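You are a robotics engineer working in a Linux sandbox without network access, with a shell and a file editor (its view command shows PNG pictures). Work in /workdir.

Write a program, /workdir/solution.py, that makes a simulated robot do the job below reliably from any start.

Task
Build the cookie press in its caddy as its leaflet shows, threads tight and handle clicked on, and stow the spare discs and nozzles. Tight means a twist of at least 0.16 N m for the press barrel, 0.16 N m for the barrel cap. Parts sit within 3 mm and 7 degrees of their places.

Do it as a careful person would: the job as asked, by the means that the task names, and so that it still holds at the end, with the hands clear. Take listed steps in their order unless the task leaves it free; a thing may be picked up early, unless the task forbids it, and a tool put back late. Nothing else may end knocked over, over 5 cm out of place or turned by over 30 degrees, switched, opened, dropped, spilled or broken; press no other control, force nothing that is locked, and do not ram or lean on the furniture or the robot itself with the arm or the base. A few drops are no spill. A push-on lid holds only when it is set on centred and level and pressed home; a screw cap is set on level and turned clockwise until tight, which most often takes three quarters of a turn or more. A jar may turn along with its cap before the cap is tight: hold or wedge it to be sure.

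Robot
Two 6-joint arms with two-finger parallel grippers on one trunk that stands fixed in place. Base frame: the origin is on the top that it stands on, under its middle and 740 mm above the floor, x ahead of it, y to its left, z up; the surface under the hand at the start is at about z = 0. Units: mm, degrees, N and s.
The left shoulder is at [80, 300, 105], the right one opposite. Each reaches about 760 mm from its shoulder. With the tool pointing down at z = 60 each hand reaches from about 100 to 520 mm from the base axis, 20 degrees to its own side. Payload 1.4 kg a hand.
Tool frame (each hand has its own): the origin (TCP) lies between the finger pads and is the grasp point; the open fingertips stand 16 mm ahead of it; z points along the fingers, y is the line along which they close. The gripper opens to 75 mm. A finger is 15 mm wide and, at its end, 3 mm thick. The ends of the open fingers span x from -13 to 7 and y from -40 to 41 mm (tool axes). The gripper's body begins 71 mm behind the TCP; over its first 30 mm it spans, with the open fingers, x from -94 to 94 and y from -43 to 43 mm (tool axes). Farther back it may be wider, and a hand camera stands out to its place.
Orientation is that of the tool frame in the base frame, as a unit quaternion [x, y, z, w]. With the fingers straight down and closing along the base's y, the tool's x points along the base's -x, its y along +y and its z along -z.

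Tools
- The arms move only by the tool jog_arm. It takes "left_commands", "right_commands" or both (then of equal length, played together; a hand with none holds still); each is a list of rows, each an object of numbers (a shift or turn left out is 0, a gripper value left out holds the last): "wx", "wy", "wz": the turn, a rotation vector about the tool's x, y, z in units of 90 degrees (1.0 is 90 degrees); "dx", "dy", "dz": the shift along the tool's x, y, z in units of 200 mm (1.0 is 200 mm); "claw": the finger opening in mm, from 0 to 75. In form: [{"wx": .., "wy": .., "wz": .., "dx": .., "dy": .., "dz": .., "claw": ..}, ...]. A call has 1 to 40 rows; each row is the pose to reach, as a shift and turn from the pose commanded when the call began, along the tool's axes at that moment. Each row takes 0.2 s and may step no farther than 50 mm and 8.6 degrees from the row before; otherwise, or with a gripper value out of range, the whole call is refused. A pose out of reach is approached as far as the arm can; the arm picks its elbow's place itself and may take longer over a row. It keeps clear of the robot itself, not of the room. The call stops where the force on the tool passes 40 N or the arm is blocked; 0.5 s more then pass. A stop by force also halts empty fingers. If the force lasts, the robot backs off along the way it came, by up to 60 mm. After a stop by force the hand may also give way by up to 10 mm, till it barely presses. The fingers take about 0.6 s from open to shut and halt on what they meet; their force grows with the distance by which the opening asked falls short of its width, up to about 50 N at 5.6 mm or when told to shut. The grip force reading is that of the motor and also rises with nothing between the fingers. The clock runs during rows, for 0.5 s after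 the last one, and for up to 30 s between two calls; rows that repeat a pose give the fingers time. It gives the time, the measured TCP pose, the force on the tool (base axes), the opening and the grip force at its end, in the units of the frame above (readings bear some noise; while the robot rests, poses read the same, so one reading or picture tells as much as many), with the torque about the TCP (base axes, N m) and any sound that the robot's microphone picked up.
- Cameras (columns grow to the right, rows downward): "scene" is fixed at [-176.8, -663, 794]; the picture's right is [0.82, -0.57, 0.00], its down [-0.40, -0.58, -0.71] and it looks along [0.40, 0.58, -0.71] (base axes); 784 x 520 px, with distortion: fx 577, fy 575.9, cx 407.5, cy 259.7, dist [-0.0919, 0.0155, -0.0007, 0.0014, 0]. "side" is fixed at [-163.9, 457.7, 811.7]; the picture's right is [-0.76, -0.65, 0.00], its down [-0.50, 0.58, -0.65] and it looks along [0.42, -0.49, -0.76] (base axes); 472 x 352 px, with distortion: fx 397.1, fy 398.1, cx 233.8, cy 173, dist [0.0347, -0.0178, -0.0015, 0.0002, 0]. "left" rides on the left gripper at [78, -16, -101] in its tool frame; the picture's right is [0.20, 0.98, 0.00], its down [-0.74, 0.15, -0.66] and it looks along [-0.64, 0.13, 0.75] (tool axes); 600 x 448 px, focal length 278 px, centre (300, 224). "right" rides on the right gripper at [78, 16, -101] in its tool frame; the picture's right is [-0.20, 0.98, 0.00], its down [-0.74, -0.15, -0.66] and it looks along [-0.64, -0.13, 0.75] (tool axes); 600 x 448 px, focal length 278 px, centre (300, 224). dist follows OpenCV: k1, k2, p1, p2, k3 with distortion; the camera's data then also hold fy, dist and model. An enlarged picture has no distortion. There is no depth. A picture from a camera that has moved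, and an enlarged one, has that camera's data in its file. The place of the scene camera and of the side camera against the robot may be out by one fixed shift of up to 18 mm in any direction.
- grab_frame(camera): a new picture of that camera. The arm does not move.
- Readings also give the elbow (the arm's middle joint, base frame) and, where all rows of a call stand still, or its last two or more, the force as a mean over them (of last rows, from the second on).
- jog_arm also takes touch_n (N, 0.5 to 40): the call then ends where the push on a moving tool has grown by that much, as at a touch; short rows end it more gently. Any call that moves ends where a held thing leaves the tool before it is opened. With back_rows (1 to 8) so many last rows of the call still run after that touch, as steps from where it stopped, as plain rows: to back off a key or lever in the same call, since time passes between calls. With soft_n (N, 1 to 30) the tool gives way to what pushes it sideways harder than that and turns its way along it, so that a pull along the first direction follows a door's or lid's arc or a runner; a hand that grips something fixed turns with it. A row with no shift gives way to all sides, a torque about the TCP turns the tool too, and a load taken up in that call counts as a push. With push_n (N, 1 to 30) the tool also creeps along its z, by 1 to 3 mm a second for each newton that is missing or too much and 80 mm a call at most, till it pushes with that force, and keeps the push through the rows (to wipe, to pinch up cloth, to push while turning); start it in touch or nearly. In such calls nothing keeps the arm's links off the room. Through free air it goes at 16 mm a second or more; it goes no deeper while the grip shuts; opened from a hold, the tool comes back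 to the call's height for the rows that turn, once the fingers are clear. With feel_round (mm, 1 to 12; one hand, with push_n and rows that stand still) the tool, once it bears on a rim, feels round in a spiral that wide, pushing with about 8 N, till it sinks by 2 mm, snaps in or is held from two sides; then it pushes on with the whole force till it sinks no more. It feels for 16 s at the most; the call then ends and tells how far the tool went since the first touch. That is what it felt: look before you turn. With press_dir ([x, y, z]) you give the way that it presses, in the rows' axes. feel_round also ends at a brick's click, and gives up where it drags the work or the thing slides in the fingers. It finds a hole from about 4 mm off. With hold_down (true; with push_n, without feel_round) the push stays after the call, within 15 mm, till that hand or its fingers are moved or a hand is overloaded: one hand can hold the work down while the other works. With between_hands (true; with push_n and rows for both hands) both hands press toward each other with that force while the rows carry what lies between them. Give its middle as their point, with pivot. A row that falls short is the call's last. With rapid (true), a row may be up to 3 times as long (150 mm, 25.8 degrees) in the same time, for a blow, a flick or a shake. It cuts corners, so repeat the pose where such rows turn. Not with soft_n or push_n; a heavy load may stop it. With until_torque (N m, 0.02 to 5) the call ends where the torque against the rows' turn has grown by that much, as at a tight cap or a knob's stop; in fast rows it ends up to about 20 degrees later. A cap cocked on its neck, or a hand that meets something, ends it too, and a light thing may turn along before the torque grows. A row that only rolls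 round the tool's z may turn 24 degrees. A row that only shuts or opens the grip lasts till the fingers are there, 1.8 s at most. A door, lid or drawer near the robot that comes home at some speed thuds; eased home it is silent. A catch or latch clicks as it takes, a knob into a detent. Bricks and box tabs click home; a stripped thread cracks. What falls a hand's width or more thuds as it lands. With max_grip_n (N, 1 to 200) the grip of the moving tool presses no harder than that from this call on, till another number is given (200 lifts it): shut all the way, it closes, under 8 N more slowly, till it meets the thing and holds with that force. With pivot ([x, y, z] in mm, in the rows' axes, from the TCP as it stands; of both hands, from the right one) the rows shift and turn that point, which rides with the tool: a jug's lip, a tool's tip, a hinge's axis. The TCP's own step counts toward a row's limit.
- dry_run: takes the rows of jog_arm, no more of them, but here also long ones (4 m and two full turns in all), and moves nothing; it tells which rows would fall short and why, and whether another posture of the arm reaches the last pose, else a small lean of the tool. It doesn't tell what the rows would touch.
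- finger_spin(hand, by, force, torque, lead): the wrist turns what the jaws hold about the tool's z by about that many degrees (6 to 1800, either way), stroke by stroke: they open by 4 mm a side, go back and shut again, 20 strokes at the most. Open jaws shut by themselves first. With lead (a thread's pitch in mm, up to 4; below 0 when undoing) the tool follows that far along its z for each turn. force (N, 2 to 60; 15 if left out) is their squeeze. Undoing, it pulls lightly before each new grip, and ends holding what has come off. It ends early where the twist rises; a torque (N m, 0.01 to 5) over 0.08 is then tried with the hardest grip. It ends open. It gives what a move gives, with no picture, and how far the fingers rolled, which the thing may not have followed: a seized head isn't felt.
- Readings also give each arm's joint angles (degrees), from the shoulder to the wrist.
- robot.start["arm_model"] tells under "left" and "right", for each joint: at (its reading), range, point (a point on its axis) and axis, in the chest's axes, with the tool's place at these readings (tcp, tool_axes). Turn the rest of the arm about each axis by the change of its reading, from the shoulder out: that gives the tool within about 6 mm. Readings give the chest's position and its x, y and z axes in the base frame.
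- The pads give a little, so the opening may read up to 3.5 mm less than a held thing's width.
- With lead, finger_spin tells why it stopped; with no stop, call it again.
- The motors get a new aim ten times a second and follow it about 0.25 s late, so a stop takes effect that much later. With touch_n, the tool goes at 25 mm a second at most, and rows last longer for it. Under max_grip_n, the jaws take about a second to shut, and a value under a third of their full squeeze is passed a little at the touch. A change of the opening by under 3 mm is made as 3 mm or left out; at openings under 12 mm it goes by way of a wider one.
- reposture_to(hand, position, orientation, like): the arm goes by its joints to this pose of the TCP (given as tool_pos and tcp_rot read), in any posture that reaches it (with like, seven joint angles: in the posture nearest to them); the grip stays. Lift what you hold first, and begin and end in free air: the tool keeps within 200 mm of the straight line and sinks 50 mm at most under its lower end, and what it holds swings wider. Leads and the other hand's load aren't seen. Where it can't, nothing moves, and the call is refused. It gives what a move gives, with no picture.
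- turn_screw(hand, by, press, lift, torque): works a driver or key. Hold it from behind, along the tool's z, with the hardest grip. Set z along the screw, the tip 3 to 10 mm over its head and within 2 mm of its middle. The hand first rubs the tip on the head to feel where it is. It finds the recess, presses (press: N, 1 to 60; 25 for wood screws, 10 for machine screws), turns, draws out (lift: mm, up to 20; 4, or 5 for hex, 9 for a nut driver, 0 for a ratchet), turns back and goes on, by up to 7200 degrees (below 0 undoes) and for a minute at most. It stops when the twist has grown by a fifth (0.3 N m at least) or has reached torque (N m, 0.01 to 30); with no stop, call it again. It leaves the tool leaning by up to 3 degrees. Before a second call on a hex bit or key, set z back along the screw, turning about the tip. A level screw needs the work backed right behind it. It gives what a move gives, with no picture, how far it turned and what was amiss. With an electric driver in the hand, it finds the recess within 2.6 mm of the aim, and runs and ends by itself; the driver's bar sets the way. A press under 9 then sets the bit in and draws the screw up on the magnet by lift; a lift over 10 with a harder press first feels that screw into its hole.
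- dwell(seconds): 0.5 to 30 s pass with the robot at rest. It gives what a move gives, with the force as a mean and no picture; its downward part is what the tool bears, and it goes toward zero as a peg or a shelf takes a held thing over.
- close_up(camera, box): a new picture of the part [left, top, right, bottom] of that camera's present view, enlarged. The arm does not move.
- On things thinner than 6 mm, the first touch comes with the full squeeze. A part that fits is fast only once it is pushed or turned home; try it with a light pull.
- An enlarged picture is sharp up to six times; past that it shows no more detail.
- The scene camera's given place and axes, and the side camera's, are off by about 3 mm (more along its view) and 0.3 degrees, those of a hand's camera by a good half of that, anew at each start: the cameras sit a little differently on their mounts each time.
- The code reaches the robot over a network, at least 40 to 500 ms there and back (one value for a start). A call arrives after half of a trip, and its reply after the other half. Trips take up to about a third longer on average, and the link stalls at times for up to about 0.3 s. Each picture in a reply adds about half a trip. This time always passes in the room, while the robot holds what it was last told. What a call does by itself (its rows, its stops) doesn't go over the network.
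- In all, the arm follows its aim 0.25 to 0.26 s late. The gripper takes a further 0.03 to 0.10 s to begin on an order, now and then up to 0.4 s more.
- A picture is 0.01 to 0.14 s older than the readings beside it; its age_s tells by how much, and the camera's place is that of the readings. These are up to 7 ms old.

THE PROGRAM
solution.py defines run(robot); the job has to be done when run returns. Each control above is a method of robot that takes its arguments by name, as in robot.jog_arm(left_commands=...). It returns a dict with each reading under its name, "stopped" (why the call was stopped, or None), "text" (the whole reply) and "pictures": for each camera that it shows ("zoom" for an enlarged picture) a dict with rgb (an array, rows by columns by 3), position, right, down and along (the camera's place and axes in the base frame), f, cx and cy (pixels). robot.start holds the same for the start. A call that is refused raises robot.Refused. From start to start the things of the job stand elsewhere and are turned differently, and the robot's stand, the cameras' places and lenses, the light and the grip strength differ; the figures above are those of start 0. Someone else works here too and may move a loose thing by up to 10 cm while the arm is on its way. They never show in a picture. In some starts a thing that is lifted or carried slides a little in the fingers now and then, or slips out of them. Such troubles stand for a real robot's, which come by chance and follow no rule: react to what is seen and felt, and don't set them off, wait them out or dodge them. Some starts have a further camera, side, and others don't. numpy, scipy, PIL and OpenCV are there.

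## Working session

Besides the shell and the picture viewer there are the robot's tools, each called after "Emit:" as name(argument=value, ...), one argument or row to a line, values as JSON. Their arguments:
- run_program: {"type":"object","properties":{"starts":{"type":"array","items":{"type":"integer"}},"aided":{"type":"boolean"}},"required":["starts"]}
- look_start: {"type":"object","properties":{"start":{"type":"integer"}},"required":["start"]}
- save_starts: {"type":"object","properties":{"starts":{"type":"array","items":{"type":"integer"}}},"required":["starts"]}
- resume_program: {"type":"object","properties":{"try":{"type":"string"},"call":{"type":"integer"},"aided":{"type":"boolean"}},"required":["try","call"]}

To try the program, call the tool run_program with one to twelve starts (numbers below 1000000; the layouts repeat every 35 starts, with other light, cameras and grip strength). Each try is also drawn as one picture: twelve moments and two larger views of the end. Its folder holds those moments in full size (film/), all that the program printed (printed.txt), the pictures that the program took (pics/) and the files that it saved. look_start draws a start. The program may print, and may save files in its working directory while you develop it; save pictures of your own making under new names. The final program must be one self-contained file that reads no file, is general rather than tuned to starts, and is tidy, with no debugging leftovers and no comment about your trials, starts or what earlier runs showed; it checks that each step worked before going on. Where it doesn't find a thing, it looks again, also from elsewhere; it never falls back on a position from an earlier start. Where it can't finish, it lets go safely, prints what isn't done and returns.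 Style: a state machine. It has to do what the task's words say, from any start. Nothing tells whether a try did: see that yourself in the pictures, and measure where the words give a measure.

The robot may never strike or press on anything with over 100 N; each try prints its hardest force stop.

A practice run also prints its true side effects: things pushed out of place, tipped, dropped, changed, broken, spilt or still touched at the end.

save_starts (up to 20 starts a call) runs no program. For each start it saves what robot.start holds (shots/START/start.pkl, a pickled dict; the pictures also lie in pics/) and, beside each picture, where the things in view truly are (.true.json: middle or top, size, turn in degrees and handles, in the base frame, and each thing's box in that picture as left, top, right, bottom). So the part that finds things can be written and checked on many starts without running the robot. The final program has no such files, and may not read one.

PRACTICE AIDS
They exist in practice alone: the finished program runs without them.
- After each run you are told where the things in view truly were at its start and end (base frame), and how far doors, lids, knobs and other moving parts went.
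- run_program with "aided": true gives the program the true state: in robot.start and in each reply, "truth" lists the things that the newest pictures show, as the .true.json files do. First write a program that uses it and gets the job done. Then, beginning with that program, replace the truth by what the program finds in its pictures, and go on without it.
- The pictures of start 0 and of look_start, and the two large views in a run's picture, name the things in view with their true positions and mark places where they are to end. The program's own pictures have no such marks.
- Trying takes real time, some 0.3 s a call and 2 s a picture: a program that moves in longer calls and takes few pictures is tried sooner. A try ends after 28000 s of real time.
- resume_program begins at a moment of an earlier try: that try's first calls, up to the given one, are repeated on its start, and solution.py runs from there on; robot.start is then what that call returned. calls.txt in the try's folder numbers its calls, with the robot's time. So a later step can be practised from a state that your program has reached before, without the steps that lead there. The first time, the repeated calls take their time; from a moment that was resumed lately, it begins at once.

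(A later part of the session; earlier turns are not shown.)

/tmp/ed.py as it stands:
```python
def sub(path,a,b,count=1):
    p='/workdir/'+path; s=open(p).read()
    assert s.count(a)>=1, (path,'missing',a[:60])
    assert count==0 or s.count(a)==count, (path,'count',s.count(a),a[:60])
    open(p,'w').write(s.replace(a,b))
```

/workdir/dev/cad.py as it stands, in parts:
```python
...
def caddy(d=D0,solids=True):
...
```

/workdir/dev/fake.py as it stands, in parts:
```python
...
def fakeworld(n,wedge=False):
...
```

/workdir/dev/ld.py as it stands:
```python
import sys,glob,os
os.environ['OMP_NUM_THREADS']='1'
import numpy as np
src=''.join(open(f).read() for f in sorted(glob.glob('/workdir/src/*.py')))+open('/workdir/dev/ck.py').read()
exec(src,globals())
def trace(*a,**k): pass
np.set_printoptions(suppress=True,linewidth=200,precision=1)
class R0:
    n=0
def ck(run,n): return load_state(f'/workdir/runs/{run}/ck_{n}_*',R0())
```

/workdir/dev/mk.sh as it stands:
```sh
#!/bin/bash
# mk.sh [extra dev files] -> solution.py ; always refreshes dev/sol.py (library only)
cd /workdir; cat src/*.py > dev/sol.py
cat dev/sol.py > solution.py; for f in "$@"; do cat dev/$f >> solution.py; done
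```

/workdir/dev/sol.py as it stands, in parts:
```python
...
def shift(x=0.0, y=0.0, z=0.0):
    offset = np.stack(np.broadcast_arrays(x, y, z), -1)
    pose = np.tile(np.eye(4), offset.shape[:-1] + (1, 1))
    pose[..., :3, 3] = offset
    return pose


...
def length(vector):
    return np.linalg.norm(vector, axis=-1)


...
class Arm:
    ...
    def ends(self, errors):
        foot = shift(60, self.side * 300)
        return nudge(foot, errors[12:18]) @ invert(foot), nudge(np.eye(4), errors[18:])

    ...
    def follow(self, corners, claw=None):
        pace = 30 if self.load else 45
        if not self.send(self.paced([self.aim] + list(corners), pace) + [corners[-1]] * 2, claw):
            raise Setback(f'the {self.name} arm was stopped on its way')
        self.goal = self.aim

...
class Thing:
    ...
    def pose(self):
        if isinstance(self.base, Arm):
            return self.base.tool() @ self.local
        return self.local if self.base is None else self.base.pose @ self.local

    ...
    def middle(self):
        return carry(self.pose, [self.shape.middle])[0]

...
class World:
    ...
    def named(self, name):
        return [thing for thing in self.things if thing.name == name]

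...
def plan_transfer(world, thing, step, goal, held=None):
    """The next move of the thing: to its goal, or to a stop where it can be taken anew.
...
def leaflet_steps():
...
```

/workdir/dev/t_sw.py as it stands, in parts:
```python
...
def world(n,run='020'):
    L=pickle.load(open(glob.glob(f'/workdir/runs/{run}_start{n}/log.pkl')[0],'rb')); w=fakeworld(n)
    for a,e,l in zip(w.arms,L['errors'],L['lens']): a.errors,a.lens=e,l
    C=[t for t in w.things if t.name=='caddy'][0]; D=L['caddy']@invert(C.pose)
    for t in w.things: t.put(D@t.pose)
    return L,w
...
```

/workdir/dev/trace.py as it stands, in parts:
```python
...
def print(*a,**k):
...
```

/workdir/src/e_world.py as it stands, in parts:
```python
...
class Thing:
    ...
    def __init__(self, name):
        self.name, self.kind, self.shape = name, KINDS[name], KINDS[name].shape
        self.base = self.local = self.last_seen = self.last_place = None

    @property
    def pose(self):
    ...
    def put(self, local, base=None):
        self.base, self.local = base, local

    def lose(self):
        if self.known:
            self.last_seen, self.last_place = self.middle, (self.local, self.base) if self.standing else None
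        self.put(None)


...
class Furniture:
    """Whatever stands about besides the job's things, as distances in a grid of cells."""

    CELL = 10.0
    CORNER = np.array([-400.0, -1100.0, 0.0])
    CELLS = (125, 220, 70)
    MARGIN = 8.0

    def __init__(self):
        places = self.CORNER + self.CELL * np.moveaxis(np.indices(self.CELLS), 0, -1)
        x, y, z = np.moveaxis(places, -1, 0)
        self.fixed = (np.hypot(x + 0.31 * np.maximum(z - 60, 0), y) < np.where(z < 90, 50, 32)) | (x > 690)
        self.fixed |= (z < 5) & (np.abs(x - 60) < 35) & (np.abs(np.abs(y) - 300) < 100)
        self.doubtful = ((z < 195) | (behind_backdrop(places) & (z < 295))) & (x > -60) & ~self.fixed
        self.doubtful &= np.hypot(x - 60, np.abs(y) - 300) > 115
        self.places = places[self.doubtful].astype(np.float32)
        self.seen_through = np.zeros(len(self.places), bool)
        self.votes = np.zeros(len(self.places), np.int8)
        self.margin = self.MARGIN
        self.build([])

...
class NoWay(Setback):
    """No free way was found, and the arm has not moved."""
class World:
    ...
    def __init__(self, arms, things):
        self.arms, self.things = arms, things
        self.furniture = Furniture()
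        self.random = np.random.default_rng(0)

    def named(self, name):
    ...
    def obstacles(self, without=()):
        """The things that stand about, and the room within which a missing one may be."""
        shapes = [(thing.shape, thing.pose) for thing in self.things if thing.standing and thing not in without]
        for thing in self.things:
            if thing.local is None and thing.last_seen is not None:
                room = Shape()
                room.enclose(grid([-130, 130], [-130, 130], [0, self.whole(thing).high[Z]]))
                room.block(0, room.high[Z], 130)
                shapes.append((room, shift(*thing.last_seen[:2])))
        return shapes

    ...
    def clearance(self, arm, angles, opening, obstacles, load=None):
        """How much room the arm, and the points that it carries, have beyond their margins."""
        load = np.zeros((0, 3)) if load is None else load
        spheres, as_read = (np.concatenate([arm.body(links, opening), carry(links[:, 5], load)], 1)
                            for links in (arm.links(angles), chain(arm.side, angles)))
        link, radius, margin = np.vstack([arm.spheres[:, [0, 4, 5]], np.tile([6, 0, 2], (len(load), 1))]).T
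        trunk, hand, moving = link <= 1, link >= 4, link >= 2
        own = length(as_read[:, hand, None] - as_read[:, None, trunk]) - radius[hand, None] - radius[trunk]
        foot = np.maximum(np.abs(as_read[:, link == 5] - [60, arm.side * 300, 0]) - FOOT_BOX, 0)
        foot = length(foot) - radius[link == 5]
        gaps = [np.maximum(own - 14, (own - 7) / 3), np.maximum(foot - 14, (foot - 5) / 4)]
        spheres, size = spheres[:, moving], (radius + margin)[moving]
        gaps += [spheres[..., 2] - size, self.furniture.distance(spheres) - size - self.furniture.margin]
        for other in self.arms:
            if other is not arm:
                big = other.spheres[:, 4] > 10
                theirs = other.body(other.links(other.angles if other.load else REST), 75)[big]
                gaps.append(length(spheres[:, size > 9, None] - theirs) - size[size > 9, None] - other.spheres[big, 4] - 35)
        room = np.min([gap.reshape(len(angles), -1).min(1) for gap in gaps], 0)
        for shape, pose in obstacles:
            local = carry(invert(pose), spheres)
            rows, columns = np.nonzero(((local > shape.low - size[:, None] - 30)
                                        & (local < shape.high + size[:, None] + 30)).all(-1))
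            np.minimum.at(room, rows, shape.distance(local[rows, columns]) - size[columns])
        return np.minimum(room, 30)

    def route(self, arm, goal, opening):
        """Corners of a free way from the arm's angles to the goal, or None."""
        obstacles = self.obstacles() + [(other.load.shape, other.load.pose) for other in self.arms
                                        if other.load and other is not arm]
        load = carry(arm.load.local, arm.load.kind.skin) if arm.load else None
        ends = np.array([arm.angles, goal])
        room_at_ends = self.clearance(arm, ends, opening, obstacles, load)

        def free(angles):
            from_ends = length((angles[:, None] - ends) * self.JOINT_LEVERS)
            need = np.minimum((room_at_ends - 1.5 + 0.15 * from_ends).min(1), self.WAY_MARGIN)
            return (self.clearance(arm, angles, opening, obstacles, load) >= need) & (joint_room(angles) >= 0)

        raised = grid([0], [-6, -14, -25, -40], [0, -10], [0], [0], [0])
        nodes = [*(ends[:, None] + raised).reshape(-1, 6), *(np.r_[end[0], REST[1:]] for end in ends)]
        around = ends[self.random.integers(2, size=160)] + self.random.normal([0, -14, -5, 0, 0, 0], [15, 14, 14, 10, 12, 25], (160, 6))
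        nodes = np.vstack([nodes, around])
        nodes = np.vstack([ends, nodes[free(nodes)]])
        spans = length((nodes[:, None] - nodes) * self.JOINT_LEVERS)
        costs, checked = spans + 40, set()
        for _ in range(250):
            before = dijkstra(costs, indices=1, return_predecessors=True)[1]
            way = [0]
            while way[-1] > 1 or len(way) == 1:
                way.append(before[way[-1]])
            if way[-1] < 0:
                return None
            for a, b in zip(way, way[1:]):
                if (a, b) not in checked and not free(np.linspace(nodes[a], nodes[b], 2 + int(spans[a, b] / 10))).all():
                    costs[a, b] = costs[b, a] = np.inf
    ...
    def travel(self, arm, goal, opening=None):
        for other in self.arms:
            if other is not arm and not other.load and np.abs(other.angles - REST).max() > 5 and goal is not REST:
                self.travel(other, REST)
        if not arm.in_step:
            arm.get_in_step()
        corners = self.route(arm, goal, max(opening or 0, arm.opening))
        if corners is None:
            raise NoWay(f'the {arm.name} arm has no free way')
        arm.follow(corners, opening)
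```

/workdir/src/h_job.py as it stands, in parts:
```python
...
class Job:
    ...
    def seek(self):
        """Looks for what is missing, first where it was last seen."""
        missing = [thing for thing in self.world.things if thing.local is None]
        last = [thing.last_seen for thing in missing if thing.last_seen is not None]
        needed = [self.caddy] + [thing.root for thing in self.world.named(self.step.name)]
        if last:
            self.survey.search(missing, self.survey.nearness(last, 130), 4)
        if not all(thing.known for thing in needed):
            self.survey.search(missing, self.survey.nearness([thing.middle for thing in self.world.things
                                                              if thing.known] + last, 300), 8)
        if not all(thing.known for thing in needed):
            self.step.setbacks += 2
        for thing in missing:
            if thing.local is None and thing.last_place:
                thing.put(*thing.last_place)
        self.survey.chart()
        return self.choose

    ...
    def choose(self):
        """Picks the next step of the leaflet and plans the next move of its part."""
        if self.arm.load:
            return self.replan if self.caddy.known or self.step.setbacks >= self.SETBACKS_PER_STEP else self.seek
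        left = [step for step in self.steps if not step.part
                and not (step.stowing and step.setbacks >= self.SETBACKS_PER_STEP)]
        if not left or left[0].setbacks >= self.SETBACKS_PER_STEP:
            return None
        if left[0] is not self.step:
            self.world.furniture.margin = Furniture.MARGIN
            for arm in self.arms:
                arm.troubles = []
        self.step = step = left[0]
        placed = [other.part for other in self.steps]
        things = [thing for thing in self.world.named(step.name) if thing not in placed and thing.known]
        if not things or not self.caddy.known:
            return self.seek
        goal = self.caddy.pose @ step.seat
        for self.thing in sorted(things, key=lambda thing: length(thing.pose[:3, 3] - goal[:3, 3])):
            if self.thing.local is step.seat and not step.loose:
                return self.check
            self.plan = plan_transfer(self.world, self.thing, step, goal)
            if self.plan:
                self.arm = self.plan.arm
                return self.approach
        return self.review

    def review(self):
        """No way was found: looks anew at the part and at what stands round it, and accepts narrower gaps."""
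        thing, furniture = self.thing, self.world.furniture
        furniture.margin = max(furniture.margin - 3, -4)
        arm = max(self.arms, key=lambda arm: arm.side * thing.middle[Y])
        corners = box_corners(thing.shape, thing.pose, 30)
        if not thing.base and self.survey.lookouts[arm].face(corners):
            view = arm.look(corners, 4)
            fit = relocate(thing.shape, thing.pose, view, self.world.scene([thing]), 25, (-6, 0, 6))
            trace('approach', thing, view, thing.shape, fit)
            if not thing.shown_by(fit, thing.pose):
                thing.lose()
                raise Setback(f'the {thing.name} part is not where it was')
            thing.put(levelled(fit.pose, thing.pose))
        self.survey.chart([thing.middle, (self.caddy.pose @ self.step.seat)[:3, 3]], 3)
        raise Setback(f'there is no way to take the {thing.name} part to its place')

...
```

```bash
cd /workdir; cat > /tmp/e1.py <<'EOF'
exec(open('/tmp/ed.py').read())
sub('src/e_world.py',"""        self.base = self.local = self.last_seen = self.last_place = None
""","""        self.base = self.local = self.last_seen = self.last_place = None
        self.stray = False
""")
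sub('src/e_world.py',"""        self.base, self.local = base, local

    def lose(self):
        if self.known:
            self.last_seen, self.last_place = self.middle, (self.local, self.base) if self.standing else None
        self.put(None)
""","""        self.base, self.local, self.stray = base, local, False

    def lose(self):
        \"\"\"The thing has gone astray: it is somewhere near, and has to be looked for.\"\"\"
        if self.known:
            self.last_seen, self.last_place = self.middle, (self.local, self.base) if self.standing else None
            self.base, self.local, self.stray = None, None, True
""")
sub('src/e_world.py',"""    MARGIN = 8.0

    def __init__(self):
        places""","""
    def __init__(self):
        places""")
sub('src/e_world.py',"""        self.margin = self.MARGIN
""","")
sub('src/e_world.py',"""        self.furniture = Furniture()
""","""        self.furniture = Furniture()
        self.daring = 0.0  # how much of the margins is given up, when no other way is found
""")
sub('src/e_world.py',"""the room within which a missing one may be""","""the room within which a stray one may be""")
sub('src/e_world.py',"""            if thing.local is None and thing.last_seen is not None:
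                room""","""            if thing.stray:
                room""")
sub('src/e_world.py',"""- radius[hand, None] - radius[trunk]
""","""- radius[hand, None] - radius[trunk] + self.daring
""")
sub('src/e_world.py',"""        foot = length(foot) - radius[link == 5]
""","""        foot = length(foot) - radius[link == 5] + min(self.daring, 4)
""")
sub('src/e_world.py',"""- size - self.furniture.margin]""","""- size - 8 + self.daring]""")
sub('src/e_world.py',"""    def route(self, arm, goal, opening):
        \"\"\"Corners of a free way from the arm's angles to the goal, or None.\"\"\"""","""    def route(self, arm, goal, opening, count):
        \"\"\"Corners of a free way from the arm's angles to the goal, chosen among that many random ones; or None.\"\"\"""")
sub('src/e_world.py',"""        around = ends[self.random.integers(2, size=160)] + self.random.normal([0, -14, -5, 0, 0, 0], [15, 14, 14, 10, 12, 25], (160, 6))
        nodes = np.vstack([nodes, around])
""","""        scatter = self.random.normal([0, -14, -5, 0, 0, 0], [15, 14, 14, 10, 12, 25], (count, 6))
        scatter *= self.random.choice([0.3, 1, 1, 1.6], (count, 1))
        nodes = np.vstack([nodes, ends[self.random.integers(2, size=count)] + scatter])
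""")
sub('src/e_world.py',"""        for _ in range(250):
            before""","""        for _ in range(2 * count):
            before""")
sub('src/e_world.py',"""        corners = self.route(arm, goal, max(opening or 0, arm.opening))
        if corners is None:
            raise NoWay(f'the {arm.name} arm has no free way')
        arm.follow(corners, opening)
""","""        for count in (160, 400):
            corners = self.route(arm, goal, max(opening or 0, arm.opening), count)
            if corners is not None:
                return arm.follow(corners, opening)
        raise NoWay(f'the {arm.name} arm has no free way')
""")
sub('src/h_job.py',"""            if thing.local is None and thing.last_place:
                thing.put(*thing.last_place)
""","""            if thing.local is None:
                thing.put(*thing.last_place or [None])
""")
sub('src/h_job.py',"""            self.world.furniture.margin = Furniture.MARGIN
""","""            self.world.daring = 0.0
""")
sub('src/h_job.py',"""        if not things or not self.caddy.known:
            return self.seek""","""        if not things or not self.caddy.known or any(thing.stray for thing in self.world.things):
            return self.seek""")
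sub('src/h_job.py',"""        thing, furniture = self.thing, self.world.furniture
        furniture.margin = max(furniture.margin - 3, -4)
""","""        thing = self.thing
        self.world.daring = min(self.world.daring + 3, 12)
""")
EOF
python /tmp/e1.py; grep -n "margin\b\|MARGIN" src/*.py dev/*.py | grep -v "^dev/sol" | head -30; cat dev/n2.py; cat dev/lay.txt | head -40
```

```text
src/d_arm.py:74:    """Rows of (link, x, y, z, radius, margin, jaw); jaw tells which way a sphere goes as the fingers open."""
src/d_arm.py:83:    for z, back, radius, count, margin in ((14.5, -6.5, 1.5, 3, 0.5), (8, -12, 1.8, 4, 1), (0, -18, 2.3, 4, 1.5),
src/d_arm.py:86:        rows += [(5, x, jaw * radius, z, radius, margin, jaw)
src/e_world.py:102:def box_corners(shape, pose, margin=0.0):
src/e_world.py:103:    return carry(pose, grid(*zip(shape.low - margin, shape.high + margin)))
src/e_world.py:167:    WAY_MARGIN = 14.0
src/e_world.py:223:        link, radius, margin = np.vstack([arm.spheres[:, [0, 4, 5]], np.tile([6, 0, 2], (len(load), 1))]).T
src/e_world.py:229:        spheres, size = spheres[:, moving], (radius + margin)[moving]
src/e_world.py:254:            need = np.minimum((room_at_ends - 1.5 + 0.15 * from_ends).min(1), self.WAY_MARGIN)
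from ld import *
import pickle,json,time
exec(open('fake.py').read().split('\n',1)[1].replace('F.build()','F.build([])'))
def sim(n,verbose=True):
    w=fakeworld(n,True); caddy=w.named('caddy')[0]; placed=[]; out=[]
    for step in leaflet_steps():
        goal=caddy.pose@step.seat; things=sorted([t for t in w.named(step.name) if t not in placed],key=lambda t:length(t.middle-goal[:3,3]))
        if not things: out.append('?'); continue
        th=things[0]; s=''; t0=time.time()
        for k in range(5):
            p=plan_transfer(w,th,step,goal)
            if p is None: s+='NONE'; break
            s+=f'{p.arm.name[0]}{p.grip.lean}' + ('' if p.final else '>')
            if p.final: break
            th.put(p.target.place)
        if 'NONE' in s or '>' in s or p.cost>90 or step.name in('plunger','cap','handle'): out.append(f'{step.name[:3]}:{s}'+(f'({p.cost:.0f})' if p and p.cost>60 else '')+(f' {time.time()-t0:.0f}s' if time.time()-t0>8 else ''))
        th.put(step.seat,caddy); placed.append(th)
    print(n,' '.join(out),flush=True)
if __name__=='__main__':
    for n in map(int,sys.argv[1:]): sim(n)
0 True cap(427,-373) blue(387,121) caddy(308,-163 y-109 t0) drilled rail(350,390) green(448,77) N(125,173) N(151,86) N(172,332) N(482,266) plunger(250,-516) hdl(438,-264) barrel(211,-401 y-179 t93) purple(430,134) red(348,79 y-73 t0) ring(147,-150) yellow(405,63)
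1 True cap(143,-381) blue(379,85) caddy(283,-197 y-89 t0) green(413,18) N(111,-139) N(183,-290) N(220,58) N(385,193) plunger(332,-618) hdl(207,-591) barrel(417,-209 y6 t93) purple(424,77) red(325,65 y-100 t0) ring(348,-412) square post(370,370) yellow(369,25)
2 True cap(402,-420) blue(362,211) caddy(210,-105 y-41 t0) disc drainer(367,183 y-69 t0) green(425,171) N(191,118) N(232,311) N(341,61) N(509,249) plunger(409,-21) hdl(401,-312) barrel(421,-167 y108 t93) purple(404,227) red(325,166 y-69 t0) ring(166,-368) yellow(383,155)
3 True cap(117,-100) blue(364,259) caddy(291,-5 y-90 t0) disc drainer(361,230 y-87 t0) green(413,201) N(114,94) N(187,64) N(366,325) N(408,380) plunger(442,-271) hdl(199,-346) barrel(404,42 y-92 t93) purple(409,261) red(316,228 y-87 t0) ring(239,-229) yellow(368,199)
4 True cap(173,-106) blue(399,287) caddy(294,6 y-87 t0) disc drainer(395,259 y-90 t0) green(445,227) N(200,396) N(346,360) N(380,-35) N(401,116) plunger(412,-255) hdl(172,-227) barrel(446,-160 y179 t93) purple(444,287) red(350,259 y-90 t0) ring(140,41) yellow(400,227)
5 True cap(255,-236) blue(424,303) caddy(250,1 y-129 t0) disc drainer(415,276 y-97 t0) green(461,238) N(162,231) N(304,195) N(436,167) N(480,6) plunger(419,-120) hdl(484,-288) barrel(226,-371 y-93 t93) purple(468,298) red(371,281 y-97 t0) ring(350,-292) yellow(417,244)
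6 True cap(529,-371) blue(387,220) caddy(337,-72 y17 t0) disc drainer(383,192 y-88 t0) green(434,162) N(114,-1) N(291,95) N(411,52) N(615,175) plunger(431,-233) hdl(192,-415) barrel(179,-232 y121 t93) purple(432,222) red(338,190 y-88 t0) ring(267,-498) yellow(389,160)
7 True cap(187,-371) blue(270,240) caddy(267,-21 y31 t0) disc drainer(268,212 y-86 t0) drilled rail(300,440) green(320,184) N(-14,204) N(392,193) N(412,315) plunger(173,-188) hdl(343,-272) barrel(447,-436 y2 t93) purple(315,244) red(223,208 y-86 t0) ring(293,-375) yellow(275,181)
8 True cap(375,-530) blue(334,-29) caddy(280,-318 y169 t0) green(378,-90) N(56,-100) N(158,126) N(195,-91) N(210,32) plunger(282,-639) hdl(294,-476) barrel(101,-514 y120 t93) purple(379,-30) red(283,-57 y-91 t0) ring(562,-645) square post(370,270) yellow(333,-89)
9 True cap(177,-190) blue(336,163) caddy(290,-122 y-91 t0) drilled rail(350,390) green(380,101) N(93,86) N(184,197) N(192,112) N(441,68) plunger(438,-168) hdl(362,-526) barrel(426,-68 y177 t93) purple(381,161) red(286,136 y-92 t0) ring(172,4) yellow(335,103)
10 True cap(318,-46) blue(334,237) caddy(154,-16 y-91 t0) disc drainer(326,209 y-96 t0) green(372,172) N(11,73) N(185,318) N(254,343) N(401,-21) plunger(148,-213) hdl(323,-244) barrel(198,-347 y-42 t93) purple(378,232) red(281,214 y-96 t0) ring(375,-161) yellow(327,177)
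11 True cap(159,-306) blue(336,110) caddy(311,-266 y-84 t0) green(352,37) N(112,14) N(156,-192) N(287,-49) N(447,-7) plunger(385,-593) hdl(269,-618) barrel(468,-324 y64 t93) purple(377,91) red(279,105 y-115 t0) ring(103,-479) square post(370,370) yellow(311,56)
12 True cap(106,-167) blue(330,319) caddy(313,37 y-88 t0) disc drainer(327,290 y-85 t0) green(380,263) N(193,98) N(455,329) N(456,257) N(516,452) plunger(501,-315) hdl(387,-334) barrel(354,-203 y143 t93) purple(375,323) red(283,286 y-85 t0) ring(105,23) yellow(335,259)
13 True cap(186,-322) blue(388,288) caddy(267,2 y-88 t0) disc drainer(381,260 y-94 t0) green(429,225) N(121,53) N(136,-33) N(381,24) N(384,155) plunger(80,-56) hdl(234,-234) barrel(359,-203 y-176 t93) purple(433,285) red(336,263 y-94 t0) ring(375,-401) yellow(384,228)
14 True cap(192,-77) blue(403,278) caddy(300,-20 y-90 t0) disc drainer(405,249 y-77 t0) green(461,229) N(106,426) N(149,39) N(287,310) N(448,31) plunger(307,-342) hdl(308,-228) barrel(444,-220 y-126 t93) purple(447,288) red(361,239 y-77 t0) ring(420,-349) yellow(417,219)
15 True cap(411,-247) blue(387,197) caddy(300,-120 y-90 t0) drilled rail(350,390) green(445,150) N(95,97) N(214,-118) N(260,236) N(367,318) plunger(139,-432) hdl(125,-113) barrel(427,-45 y-99 t93) purple(431,208) red(345,158 y-77 t0) ring(238,-418) yellow(401,139)
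16 True cap(116,-25) blue(379,232) caddy(339,-49 y-101 t0) disc drainer(375,203 y-88 t0) green(427,173) N(185,229) N(257,247) N(268,348) N(595,183) plunger(203,-428) hdl(347,-347) barrel(214,-54 y71 t93) purple(424,233) red(331,201 y-88 t0) ring(442,-411) yellow(382,172)
17 True cap(114,-170) blue(407,275) caddy(256,36 y177 t0) disc drainer(400,247 y-94 t0) green(447,212) N(144,256) N(175,180) N(439,365) N(557,283) plunger(383,-311) hdl(259,-315) barrel(384,-170 y145 t93) purple(452,272) red(355,250 y-94 t0) ring(248,-146) yellow(402,215)
18 True cap(237,-161) blue(406,354) caddy(242,36 y166 t0) disc drainer(398,326 y-95 t0) green(446,290) N(155,191) N(222,296) N(413,164) N(548,312) plunger(308,218) hdl(323,-226) barrel(514,-289 y-133 t93) purple(450,350) red(354,330 y-95 t0) ring(223,-282) yellow(401,294)
19 True cap(380,-143) blue(376,511) caddy(333,199 y-87 t0) green(422,452) N(73,521) N(157,305) N(169,214) N(257,585) plunger(220,-69) hdl(515,-59) barrel(163,91 y163 t93) purple(421,512) red(327,482 y-89 t0) screw knob(230,770) ring(240,-226) yellow(377,451)
20 True cap(66,-468) blue(403,74) caddy(344,-201 y-87 t0) green(437,7) N(191,-205) N(210,181) N(237,-42) N(441,173) plunger(269,-458) hdl(234,-353) barrel(388,-489 y48 t93) purple(448,66) red(349,55 y-100 t0) ring(464,-262) square post(370,370) yellow(393,15)
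21 True cap(430,-222) blue(386,441) caddy(343,63 y1 t0) disc drainer(379,413 y-93 t0) green(427,379) N(259,244) N(259,415) N(390,153) N(468,260) plunger(235,-62) hdl(394,-53) barrel(134,-119 y125 t93) purple(431,439) red(334,416 y-93 t0) ring(376,227) yellow(382,381)
22 True cap(181,-301) blue(371,225) caddy(233,-56 y-88 t0) disc drainer(359,199 y-105 t0) green(400,156) N(42,113) N(120,-16) N(230,235) N(418,26) plunger(377,-289) hdl(347,-429) barrel(365,-121 y131 t93) purple(415,214) red(316,210 y-105 t0) ring(100,-158) yellow(356,167)
23 True cap(371,-534) blue(382,88) caddy(291,-208 y-88 t0) green(448,52) N(207,-172) N(228,224) N(392,194) N(398,-198) plunger(310,-442) hdl(110,-464) barrel(436,-350 y-7 t93) purple(423,106) red(348,42 y-66 t0) ring(156,-294) square post(370,370) yellow(407,33)
24 True cap(221,-704) blue(320,-99) caddy(309,-403 y-90 t0) green(337,-172) N(146,-84) N(423,3) N(424,-458) N(587,-98) plunger(443,-668) hdl(362,-690) barrel(32,-642 y118 t93) purple(361,-117) red(263,-105 y-114 t0) ring(187,-552) square post(370,170) yellow(296,-154)
25 True cap(295,-138) blue(370,341) caddy(228,85 y13 t0) disc drainer(368,313 y-84 t0) green(420,286) N(194,275) N(225,228) N(226,481) N(558,261) plunger(364,-407) hdl(282,-330) barrel(459,-281 y139 t93) purple(415,346) red(323,308 y-84 t0) ring(177,-229) yellow(376,282)
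26 True cap(217,86) blue(399,176) caddy(327,-127 y-5 t0) disc drainer(389,149 y-101 t0) green(432,108) N(123,32) N(271,375) N(282,310) N(324,19) plunger(290,-236) hdl(235,-21) barrel(346,-371 y-82 t93) purple(443,167) red(344,157 y-101 t0) ring(196,-295) yellow(387,117)
27 True cap(426,-492) blue(269,-222) caddy(304,-513 y-85 t0) green(292,-293) N(163,-471) N(386,-202) N(426,-182) N(441,-298) plunger(503,-798) hdl(410,-611) barrel(93,-585 y115 t93) purple(312,-236) red(213,-232 y-109 t0) ring(109,-835) slate base(330,300) yellow(250,-278)
28 True cap(239,-337) blue(380,167) caddy(309,-103 y-94 t0) drilled rail(350,390) green(422,104) N(181,-56) N(191,139) N(257,169) N(400,272) plunger(136,-353) hdl(476,-381) barrel(350,-359 y131 t93) purple(425,164) red(329,141 y-94 t0) ring(444,-101) yellow(377,107)
29 True cap(393,-206) blue(370,61) caddy(187,-131 y-97 t0) green(423,8) N(134,195) N(314,-174) N(369,164) N(483,-174) plunger(200,-520) hdl(154,-393) barrel(360,-329 y24 t93) purple(414,68) red(324,26 y-82 t0) ring(474,-290) square post(370,370) yellow(378,2)
30 True cap(413,30) blue(375,254) caddy(295,-60 y-91 t0) disc drainer(369,226 y-93 t0) green(417,191) N(142,180) N(184,-86) N(256,291) N(310,362) plunger(116,-124) hdl(404,-383) barrel(366,-269 y176 t93) purple(420,251) red(324,228 y-93 t0) ring(187,-242) yellow(372,194)
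31 True cap(387,103) blue(314,306) caddy(243,-19 y-98 t0) disc drainer(300,281 y-109 t0) green(337,234) N(53,151) N(128,-98) N(245,412) N(348,399) plunger(323,-439) hdl(242,-266) barrel(375,-293 y-15 t93) purple(357,291) red(258,296 y-109 t0) ring(386,-128) yellow(294,249)
32 True cap(182,-431) blue(393,234) caddy(278,-164 y-95 t0) disc drainer(388,206 y-90 t0) green(438,175) N(136,154) N(232,338) N(313,393) N(543,263) plunger(514,-374) hdl(91,-41) barrel(506,-275 y-169 t93) purple(438,235) red(343,206 y-90 t0) ring(327,80) yellow(393,174)
33 True cap(425,-163) blue(312,219) caddy(300,-120 y-90 t0) drilled rail(350,390) green(351,155) N(115,-97) N(217,-32) N(304,92) N(411,-65) plunger(449,-434) hdl(273,-446) barrel(187,-252 y-62 t93) purple(357,215) red(259,195 y-95 t0) ring(427,-311) yellow(306,159)
34 True cap(123,-30) blue(352,221) caddy(311,-60 y-97 t0) disc drainer(338,196 y-108 t0) green(375,150) N(115,84) N(192,153) N(209,6) N(479,301) plunger(122,-393) hdl(332,-266) barrel(389,-424 y-1 t93) purple(394,207) red(295,210 y-108 t0) ring(436,-191) yellow(333,164)
```

```bash
cd /workdir; cat src/a_geom.py src/b_vision.py
```

```text
"""Builds the cookie press in its caddy and stows the spare discs and nozzles.

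Lengths are in mm, angles in degrees and poses are 4 x 4 matrices in the base frame.
Things are found by fitting their edges in the pictures; the job itself is the state
machine in class Job at the end of this file.
"""
from collections import namedtuple

import cv2
import numpy as np
from scipy import ndimage
from scipy.sparse.csgraph import dijkstra
from scipy.spatial import ConvexHull
from scipy.spatial.transform import Rotation

# ---------------------------------------------------------------- poses

X, Y, Z = 0, 1, 2


def shift(x=0.0, y=0.0, z=0.0):
    offset = np.stack(np.broadcast_arrays(x, y, z), -1)
    pose = np.tile(np.eye(4), offset.shape[:-1] + (1, 1))
    pose[..., :3, 3] = offset
    return pose


def turn(axis, angle):
    angle = np.radians(angle)
    a, b = (axis + 1) % 3, (axis + 2) % 3
    pose = np.tile(np.eye(4), np.shape(angle) + (1, 1))
    pose[..., a, a] = pose[..., b, b] = np.cos(angle)
    pose[..., b, a], pose[..., a, b] = np.sin(angle), -np.sin(angle)
    return pose


def frame(axes, origin):
    pose = np.eye(4)
    left, _, right = np.linalg.svd(axes)
    pose[:3, :3], pose[:3, 3] = left @ right, origin
    return pose


def invert(pose):
    return np.linalg.inv(pose)


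def carry(pose, points):
    """The points of a frame, told in the frame that the pose is given in."""
    return np.asarray(points, float) @ np.swapaxes(pose[..., :3, :3], -1, -2) + pose[..., None, :3, 3]


def nudge(pose, twist):
    """Shifts the pose by twist[:3] and turns it about its origin by twist[3:]."""
    moved = pose.copy()
    moved[:3, :3] = Rotation.from_rotvec(np.radians(twist[3:])).as_matrix() @ pose[:3, :3]
    moved[:3, 3] += twist[:3]
    return moved


def twist_between(start, end):
    spin = Rotation.from_matrix(end[:3, :3] @ start[:3, :3].T).as_rotvec()
    return np.r_[end[:3, 3] - start[:3, 3], np.degrees(spin)]


def length(vector):
    return np.linalg.norm(vector, axis=-1)


def unit(vector):
    return vector / np.maximum(length(vector), 1e-9)[..., None]


def angle_between(a, b):
    return np.degrees(np.arccos(np.clip((unit(a) * unit(b)).sum(-1), -1, 1)))


def heading(vector):
    return np.degrees(np.arctan2(vector[..., 1], vector[..., 0]))


def wrap(angle, period=360.0):
    return (angle + period / 2) % period - period / 2


def grid(*axes):
    return np.stack(np.meshgrid(*axes, indexing='ij'), -1).reshape(-1, len(axes))


# ---------------------------------------------------------------- pictures and edge fitting

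PAINTS = {
    'table': (180, 180, 180), 'teal': (68, 152, 155), 'green': (42, 125, 50), 'blue': (38, 85, 205),
    'yellow': (222, 190, 42), 'purple': (120, 55, 190), 'red': (190, 30, 32), 'black': (45, 45, 50),
    'slate': (125, 132, 145), 'grey': (140, 140, 140), 'white': (230, 230, 230), 'steel': (150, 150, 150),
}
PAINT_NAMES = list(PAINTS)
PAINT_RGB = np.array(list(PAINTS.values()), float)
GLOSSY = np.isin(PAINT_NAMES, ('grey', 'white', 'steel'))

Fit = namedtuple('Fit', 'pose match spread')


def tones(rgb):
    """Two hue channels and one of brightness, none of which depends on the exposure."""
    red, green, blue = np.moveaxis(rgb, -1, 0)
    total = red + green + blue + 30
    return np.stack([(red - green) / total, 0.58 * (2 * blue - red - green) / total,
                     0.25 * np.log(total)], -1).astype(np.float32)


class View:
    """A picture and the true pose of its camera."""

    def __init__(self, picture, pose):
        self.pose, self.eye = pose, pose[:3, 3]
        self.rgb = cv2.GaussianBlur(picture['rgb'].astype(np.float32), (0, 0), 0.7)
        self.tones = tones(self.rgb)
        self.size = np.array(self.rgb.shape[1::-1])
        self.focal = np.array([picture['f'], picture.get('fy', picture['f'])])
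        self.centre = np.array([picture['cx'], picture['cy']]) - 0.5
        self.distortion = np.array(picture.get('dist', np.zeros(5)), float)
        self.slopes = {}

    def move(self, by):
        self.pose = by @ self.pose
        self.eye = self.pose[:3, 3]

    def project(self, points):
        local = (points - self.eye) @ self.pose[:3, :3]
        flat = np.clip(local[..., :2] / np.maximum(local[..., 2:], 1e-3), -1.5, 1.5)
        if self.distortion.any():
            k1, k2, p1, p2, k3 = self.distortion
            x, y, r2 = flat[..., 0], flat[..., 1], (flat * flat).sum(-1)
            gain = np.maximum(1 + r2 * (k1 + r2 * (k2 + r2 * k3)), 0.7)
            flat = np.stack([x * gain + 2 * p1 * x * y + p2 * (r2 + 2 * x * x),
                             y * gain + 2 * p2 * x * y + p1 * (r2 + 2 * y * y)], -1)
        return flat * self.focal + self.centre

    def trace(self, pose, points, tangents):
        """Where the points of an edge lie in the picture, and the edge's normals there."""
        pixels = self.project(carry(pose, points))
        return pixels, unit(self.project(carry(pose, points + 0.1 * tangents)) - pixels) @ [[0, 1], [-1, 0]]

    def rays(self, pixels):
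        flat = ((np.asarray(pixels, float) - self.centre) / self.focal).reshape(-1, 1, 2)
        flat = cv2.undistortPoints(flat, np.eye(3), self.distortion)[:, 0]
        return unit(np.c_[flat, np.ones(len(flat))] @ self.pose[:3, :3].T)

    def at_height(self, pixels, height):
        rays = self.rays(pixels)
        return self.eye + rays * ((height - self.eye[2]) / np.minimum(rays[:, 2:], -0.02))

    def holds(self, pixels, border=3):
        return ((pixels > border) & (pixels < self.size - 1 - border)).all(-1)

    def scale(self, point):
        """Pixels to the millimetre at that point."""
        return self.focal[0] / max((point - self.eye) @ self.pose[:3, 2], 30)

    def pick(self, image, pixels):
        spot = np.clip(pixels.round().astype(int), 0, self.size - 1)
        return image[spot[..., 1], spot[..., 0]]

    def slope(self, blur):
        if blur not in self.slopes:
            soft = cv2.GaussianBlur(self.tones, (0, 0), blur)
            slope = np.dstack([cv2.Sobel(soft, -1, 1, 0), cv2.Sobel(soft, -1, 0, 1)]) * (blur / 8)
            slope /= length(slope)[..., None] + 0.006
            slope[[0, -1]] = slope[:, [0, -1]] = 0
            self.slopes[blur] = slope
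        return self.slopes[blur]


def peaks(scores, places, apart, count):
    """The indices of the best scores whose places lie apart."""
    left, found = np.argsort(-scores), []
    while len(left) and len(found) < count:
        found.append(left[0])
        left = left[length(places[left] - places[left[0]]) > apart]
    return found


def share(values, counted):
    return ((values * counted).sum(-1) + 0.5) / (counted.sum(-1) + 1)


def grown(mask, reach):
    return ndimage.distance_transform_edt(~mask) <= reach if mask.any() else mask


def closed(mask, reach):
    return ndimage.binary_fill_holes(~grown(~grown(mask, reach), reach))


class Shape:
    """Edges to look for, convex solids that hide them and blocks for the arms to keep off."""

    def __init__(self):
        self.points, self.tangents, self.cones, self.solids, self.blocks = [], [], [], [], []
        self.corners = np.zeros((0, 3))

    def line(self, start, end, step=6.0):
        count = max(int(length(end - start) / step), 1)
        self.points.append(start + (end - start) * np.linspace(0, 1, count + 2)[1:-1, None])
        self.tangents.append(np.tile(unit(end - start), (count, 1)))

    def loop(self, corners, step=6.0):
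        for start, end in zip(corners, np.roll(corners, 1, 0)):
            self.line(start, end, step)

    def circle(self, radius, z, x=0.0, y=0.0):
        points = polygon(radius, z, int(10 + 1.2 * radius))
        self.points.append(points + [x, y, 0])
        self.tangents.append(np.cross([0, 0, 1], points) / radius)

    def cone(self, start, end, radii, step=4.0):
        """A round body, whose outline depends on where it is seen from."""
        start, end = np.array(start, float), np.array(end, float)
        self.cones.append((start, end, radii, max(int(length(end - start) / step), 2)))

    def solid(self, corners, paint):
        middle = corners.mean(0)
        faces = np.unique(ConvexHull(corners).equations.round(4), axis=0)
        self.solids.append((faces, middle, length(corners - middle).max(), PAINT_NAMES.index(paint)))
        self.enclose(corners)

    def enclose(self, corners):
        self.corners = np.vstack([self.corners, corners])
        self.low, self.high = self.corners.min(0), self.corners.max(0)
        self.middle, self.reach = (self.low + self.high) / 2, length(self.high - self.low) / 2

    def block(self, bottom, top, radius=0.0, half=(0.0, 0.0), at=(0.0, 0.0)):
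        self.blocks.append((*at, (bottom + top) / 2, *half, (top - bottom) / 2, radius))

    def lathe(self, profile, paint, rims=None, x=0.0, y=0.0):
        """A convex turned body from its (radius, z) pairs."""
        for radius, z in profile if rims is None else [profile[i] for i in rims]:
            self.circle(radius, z, x, y)
        for (r0, z0), (r1, z1) in zip(profile, profile[1:]):
            self.cone((x, y, z0), (x, y, z1), (r0, r1))
        self.solid(np.vstack([polygon(r, z, 28) + [x, y, 0] for r, z in profile]), paint)

    def walls(self, loops, paint):
        """A closed wall whose cross section runs through the corners of the loops."""
        for i in range(len(loops[0])):
            self.solid(np.vstack([loop[[i - 1, i]] for loop in loops]), paint)

    def include(self, other, pose):
        self.points += [carry(pose, points) for points in other.points]
        self.tangents += [tangents @ pose[:3, :3].T for tangents in other.tangents]
        self.cones += [(*carry(pose, [start, end]), radii, count) for start, end, radii, count in other.cones]
        self.solids += [(faces @ invert(pose), carry(pose, [middle])[0], radius, paint)
                        for faces, middle, radius, paint in other.solids]
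        self.enclose(carry(pose, other.corners))

    def edges(self, eye):
        points, tangents = list(self.points), list(self.tangents)
        for start, end, (r0, r1), count in self.cones:
            axis = unit(end - start)
            along = (eye - start) @ axis
            out = eye - start - along * axis
            cosine = (r0 + (r1 - r0) * along / length(end - start)) / max(length(out), 1e-9)
            for side in (1, -1) if abs(cosine) < 1 else ():
                spoke = cosine * unit(out) + side * np.sqrt(1 - cosine ** 2) * np.cross(axis, unit(out))
                a, b = start + r0 * spoke, end + r1 * spoke
                points.append(a + (b - a) * np.linspace(0, 1, count + 2)[1:-1, None])
                tangents.append(np.tile(unit(b - a), (count, 1)))
        return np.vstack(points), np.vstack(tangents)

    def distance(self, points):
        """Signed distance of points (in the shape's frame) from its blocks."""
        blocks = np.array(self.blocks)
        off = np.abs(points[..., None, :] - blocks[:, :3]) - blocks[:, 3:6]
        across = length(np.maximum(off[..., :2], 0)) + np.minimum(off[..., :2].max(-1), 0) - blocks[:, 6]
        outside = np.hypot(np.maximum(across, 0), np.maximum(off[..., 2], 0))
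        return (outside + np.minimum(np.maximum(across, off[..., 2]), 0)).min(-1)


def polygon(radius, z, count, phase=0.0):
    angles = np.radians(phase + np.arange(count) * 360 / count)
    return np.c_[radius * np.cos(angles), radius * np.sin(angles), np.full(count, z)]


def hexagon(apothem, z):
    return polygon(apothem / np.cos(np.pi / 6), z, 6, 30)


def rectangle(half_x, half_y, z, x=0.0, y=0.0):
    return np.array([[-1, -1, 0], [1, -1, 0], [1, 1, 0], [-1, 1, 0]]) * [half_x, half_y, 0] + [x, y, float(z)]


def cast(scene, eye, rays):
    """How far unit rays go in a scene of (shape, pose), and the paint and light where they end."""
    far, paint, light = np.full(len(rays), np.inf), np.zeros(len(rays), int), np.ones(len(rays))
    for shape, pose in scene:
        origin, local = (eye - pose[:3, 3]) @ pose[:3, :3], rays @ pose[:3, :3]
        to_middle = shape.middle - origin
        if not (to_middle @ to_middle - (local @ to_middle) ** 2 < shape.reach ** 2).any():
            continue
        for faces, middle, radius, coat in shape.solids:
            to_middle = middle - origin
            near = np.flatnonzero(to_middle @ to_middle - (local @ to_middle) ** 2 < radius ** 2)
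            if not len(near):
                continue
            slant = local[near] @ faces[:, :3].T
            depth = -(faces[:, :3] @ origin + faces[:, 3]) / np.where(np.abs(slant) < 1e-9, 1e-9, slant)
            inward = np.where(slant <= -1e-9, depth, -1e9)
            enter, leave = inward.max(1), np.where(slant > -1e-9, depth, 1e9).min(1)
            hit = (enter > 0) & (enter < leave) & (enter < far[near])
            upward = faces[inward[hit].argmax(1), :3] @ pose[2, :3]
            near = near[hit]
            far[near], paint[near], light[near] = enter[hit], coat, 0.5 + 0.5 * np.clip(upward, 0, 1)
    return far, paint, light


def outline(shape, pose, view, scene, border=3):
    """The shape's edge points that the view should show, with their tangents and the changes of tone across them."""
    points, tangents = shape.edges((view.eye - pose[:3, 3]) @ pose[:3, :3])
    framed = view.holds(view.project(carry(pose, points)), border)
    points, tangents = points[framed], tangents[framed]
    sights = carry(pose, points) - view.eye
    rays, depth = unit(sights), length(sights)
    step = np.maximum(1.2 / view.focal[0], 0.3 / depth)
    aside = step[:, None] * unit(np.cross(rays, tangents @ pose[:3, :3].T))
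    far, paint, light = cast([(shape, pose)] + scene, view.eye, unit(np.vstack([rays - aside, rays + aside])))
    before, after = tones(PAINT_RGB[paint] * light[:, None]).reshape(2, -1, 3)
    glossy = GLOSSY[paint].reshape(2, -1).any(0)
    shown = far.reshape(2, -1).max(0) > depth * (1 - 2 * step) - 1.5
    shown &= glossy | (length(after - before) > 0.05)
    return points[shown], tangents[shown], np.where(glossy[:, None], 0, unit(after - before))[shown]


def thinned(edges, count):
    some = np.unique(np.linspace(0, len(edges[0]) - 1, count).astype(int))
    return [column[some] for column in edges]


def edge_scores(view, blur, pixels, normals, change):
    """How well the picture's slopes agree with edges at these pixels."""
    slope = view.pick(view.slope(blur), pixels)
    across = slope[..., :3] * normals[..., :1] + slope[..., 3:] * normals[..., 1:]
    along = slope[..., 3:] * normals[..., :1] - slope[..., :3] * normals[..., 1:]
    fitting = np.where(change.any(-1), np.maximum((across * change).sum(-1), 0) ** 2, (across ** 2).sum(-1))
    return fitting - 0.5 * (along ** 2).sum(-1)


def nearest_edges(view, pixels, normals, change, width):
    """For each point the way along its normal to a fitting crisp edge, and how sure that edge is."""
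    span = int(np.ceil(2.5 * width))
    across = pixels[:, None] + np.arange(-span - 5, span + 6)[:, None] * normals[:, None]
    along = (normals @ [[0, 1], [-1, 0]])[:, None]
    rgb, tone = (np.mean([cv2.remap(image, (across + k * along).astype(np.float32), None, cv2.INTER_LINEAR,
                                    borderMode=cv2.BORDER_REPLICATE) for k in (-1.5, 0, 1.5)], 0)
                 for image in (view.rgb, view.tones))
    steep = length(rgb[:, 2:] - rgb[:, :-2]) / 2
    left, mid, right = steep[:, 3:-5], steep[:, 4:-4], steep[:, 5:-3]
    crisp = np.maximum(mid - np.minimum(steep[:, :-8], steep[:, 8:]), 0)
    peak = np.clip(0.5 * (left - right) / np.minimum(left - 2 * mid + right, -1e-6), -1, 1)
    offsets = np.arange(-span, span + 1) + peak
    agree = np.clip((unit(tone[:, 7:-3] - tone[:, 3:-7]) * change[:, None]).sum(-1), 0, 1) ** 3
    weight = ((mid >= left) & (mid > right)) * np.where(change.any(1)[:, None], agree, 1)
    weight = weight * crisp ** 2 / (crisp ** 2 + 30) * np.exp(-0.5 * (offsets / width) ** 2)
    total = weight.sum(1) + 1e-9
    return (weight * offsets).sum(1) / total, total / (total + 0.15)


def slide(shape, pose, view, scene, reach, count=1):
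    """Slides the shape across the view to where its edges fit best; gives pairs of score and pose."""
    edges = outline(shape, pose, view, scene)
    if len(edges[0]) < 10:
        return [(-1.0, pose)]
    points, tangents, change = thinned(edges, 140)
    pixels, normals = view.trace(pose, points, tangents)
    scale = view.scale(carry(pose, points).mean(0))
    step = max(1.5, reach * scale / 16)
    steps = np.arange(-16, 17) * step
    moves = grid(steps, steps)
    moves = moves[length(moves) <= reach * scale + 1]
    scores = edge_scores(view, round(1.4 * step) / 2, pixels + moves[:, None], normals, change).mean(1)
    return [(scores[best], shift(*view.pose[:3, :2] @ moves[best] / scale) @ pose)
            for best in peaks(scores, moves, 2.5 * step, count)]


def align(shape, start, views, scene, prior, leeway, axes=np.eye(3), widths=(7, 5, 3.5, 2.5, 1.7, 1.2, 1.0)):
    """Draws the shape onto its edges; leeway is how far the prior pose may be out, along and about the axes."""
    to_axes = np.kron(np.eye(2), axes.T) / np.asarray(leeway, float)[:, None]
    stiffness, pose = to_axes.T @ to_axes, start
    for width in widths:
        outlines = [(view, outline(shape, pose, view, scene)) for view in views]
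        outlines = [(view, edges) for view, edges in outlines if len(edges[0])]
        if sum(len(edges[0]) for _, edges in outlines) < 12:
            return Fit(start, 0.0, invert(stiffness))
        for _ in range(3):
            normal, pull, sureness = stiffness, stiffness @ twist_between(pose, prior), []
            for view, (points, tangents, change) in outlines:
                places = carry(pose, points)
                pixels, normals = view.trace(pose, points, tangents)
                offsets, sure = nearest_edges(view, pixels, normals, change, width)
                by_shift = np.stack([((view.project(places + 0.1 * way) - pixels) * normals).sum(1) * 10
                                     for way in np.eye(3)], 1)
                slopes = np.c_[by_shift, np.radians(np.cross(places - pose[:3, 3], by_shift))]
                weight = sure / (0.5 * width + 1.0) ** 2
                normal = normal + slopes.T @ (slopes * weight[:, None])
                pull = pull + slopes.T @ (weight * offsets)
                sureness.append(sure)
            pose = nudge(pose, np.linalg.solve(normal, pull))
    return Fit(pose, np.concatenate(sureness).mean(), invert(normal))


class Overview(View):
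    """A wide view of the table, sorted into what the robot hides, what is bare and what stands out."""

    def __init__(self, picture, pose, hand, balls, radii):
        super().__init__(picture, pose)
        lattice = grid(*(np.arange(1.5, size, 4) for size in self.size[::-1]))[:, ::-1]
        self.lattice_rays = self.rays(lattice)
        along = self.lattice_rays @ (balls - self.eye).T
        on_arms = ((along > 0) & (length(balls - self.eye) ** 2 - along ** 2 < radii ** 2)).any(1)
        self.clear = ~grown(self.covered(hand) | self.spread(on_arms), 7)
        soft = cv2.GaussianBlur(self.tones, (0, 0), 0.8)
        steep = length(np.dstack([cv2.Sobel(soft, -1, 1, 0), cv2.Sobel(soft, -1, 0, 1)])) / 8
        ground = self.at_height(lattice, 0)
        plain = self.pick(self.clear & (steep < 0.004), lattice) & (np.abs(ground[:, X] - 315) < 365)
        off = soft - np.median(self.pick(soft, lattice)[plain if plain.any() else slice(None)], 0)
        self.hues = off[..., :2]
        self.busy = self.clear & ((steep > 0.011) | (length(self.hues) > 0.07) | (off[..., 2] < -0.2))
        self.explain([])

    def spread(self, marks):
        marks = marks.reshape(-1, len(np.arange(1.5, self.size[0], 4))).astype(np.uint8)
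        return cv2.resize(marks, tuple(self.size), interpolation=cv2.INTER_NEAREST) > 0

    def covered(self, scene):
        return self.spread(np.isfinite(cast(scene, self.eye, self.lattice_rays)[0]))

    def explain(self, scene):
        """Sets the known shapes apart from the strange ones."""
        self.known = grown(self.covered(scene), 6)
        self.strange = self.busy & ~self.known
        self.solid = closed(self.strange, 7) & ~self.known & self.clear

    def shows(self, pixels):
        return self.holds(pixels) & self.pick(self.clear, pixels)

    def sweep(self, shape, rest, spots, turns):
        """Tries the resting shape at each spot; gives the best score there and the pose that has it."""
        centred = shift(*-carry(rest, [shape.middle])[0, :2]) @ rest
        away = spots - self.eye
        scores, poses = np.zeros(len(spots)), np.zeros((len(spots), 4, 4))
        bands = (9 * np.arctan2(length(away[:, :2]), self.eye[Z])).astype(int)
        for band in np.unique(bands):
            members = np.flatnonzero(bands == band)
            places = shift(*spots[members].T) @ turn(Z, heading(away[members]))
            typical = length(self.project(spots[members]) - self.centre).argmin()
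            blur = np.clip(round(0.1 * shape.reach * self.scale(spots[members[typical]])) / 2, 1, 4)
            for angle in turns:
                tried = places @ (turn(Z, angle) @ centred)
                score = self.rate(shape, tried, typical, blur)
                better = score > scores[members]
                scores[members[better]], poses[members[better]] = score[better], tried[better]
        return scores, poses

    def rate(self, shape, poses, typical, blur):
        """Scores poses that look much like the typical one, by their edges and by what lies inside and outside."""
        edges = outline(shape, poses[typical], self, [], -1e6)
        if len(edges[0]) < 10:
            return np.zeros(len(poses))
        points, tangents, change = thinned(edges, 44)
        pixels, normals = self.trace(poses, points, tangents)
        shown = self.shows(pixels) & ~self.pick(self.known, pixels)
        sharp = (edge_scores(self, blur, pixels, normals, change) * shown).sum(1) / np.maximum(shown.sum(1), 1)
        gap = 5 + 11 * self.scale(poses[typical, :3, 3])
        around = np.concatenate([pixels - gap * normals, pixels + gap * normals], 1)
        apart = length(around[typical, :, None] - pixels[typical]).min(1) > 0.9 * gap
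        around = around[:, apart & np.isinf(cast([(shape, poses[typical])], self.eye, self.rays(around[typical]))[0])]
        within = pixels + np.resize([0.1, 0.3, 0.6], len(points))[:, None] * (pixels.mean(1, keepdims=True) - pixels)
        hues = tones(PAINT_RGB[cast([(shape, poses[typical])], self.eye, self.rays(within[typical]))[1]])[:, :2]
        alike = np.exp(-(length(self.pick(self.hues, within) - hues) / (0.12 + 0.7 * length(hues))) ** 2)
        return ((sharp + 0.2) * np.minimum(shown.mean(1) / 0.8, 1) * share(alike, shown)
                * share(self.pick(self.solid, within), shown) ** 2
                * share(~self.pick(self.solid, around), self.shows(around)) ** 3)
```

```bash
cd /workdir; export OMP_NUM_THREADS=1; dev/mk.sh ck.py trace.py; cd dev; cat > n9.py <<'EOF'
from n2 import *
w=fakeworld(7,True); caddy=w.named('caddy')[0]
step=[s for s in leaflet_steps() if s.name=='nozzle'][0]; goal=caddy.pose@step.seat
th=min(w.named('nozzle'),key=lambda t:t.middle[0])
for xy in [(-14,204),(-3,253),(-30,280),(-40,200),(0,150),(-60,240)]:
  th.put(shift(*xy)); out=[]
  for d in (0,3,6,9,12):
    w.daring=d; p=plan_transfer(w,th,step,goal); out.append(None if p is None else (p.arm.name[0],p.grip.lean,round(p.cost)))
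    if p: break
  print(xy,out,flush=True)
EOF
timeout 500 python n9.py
```

```text
(-14, 204) [('l', 0, 19)]
(-3, 253) [None, None, None, None, None]
(-30, 280) [('l', -30, 46)]
(-40, 200) [('l', 0, 13)]
(0, 150) [('l', 0, 13)]
(-60, 240) [('l', 0, 14)]
```

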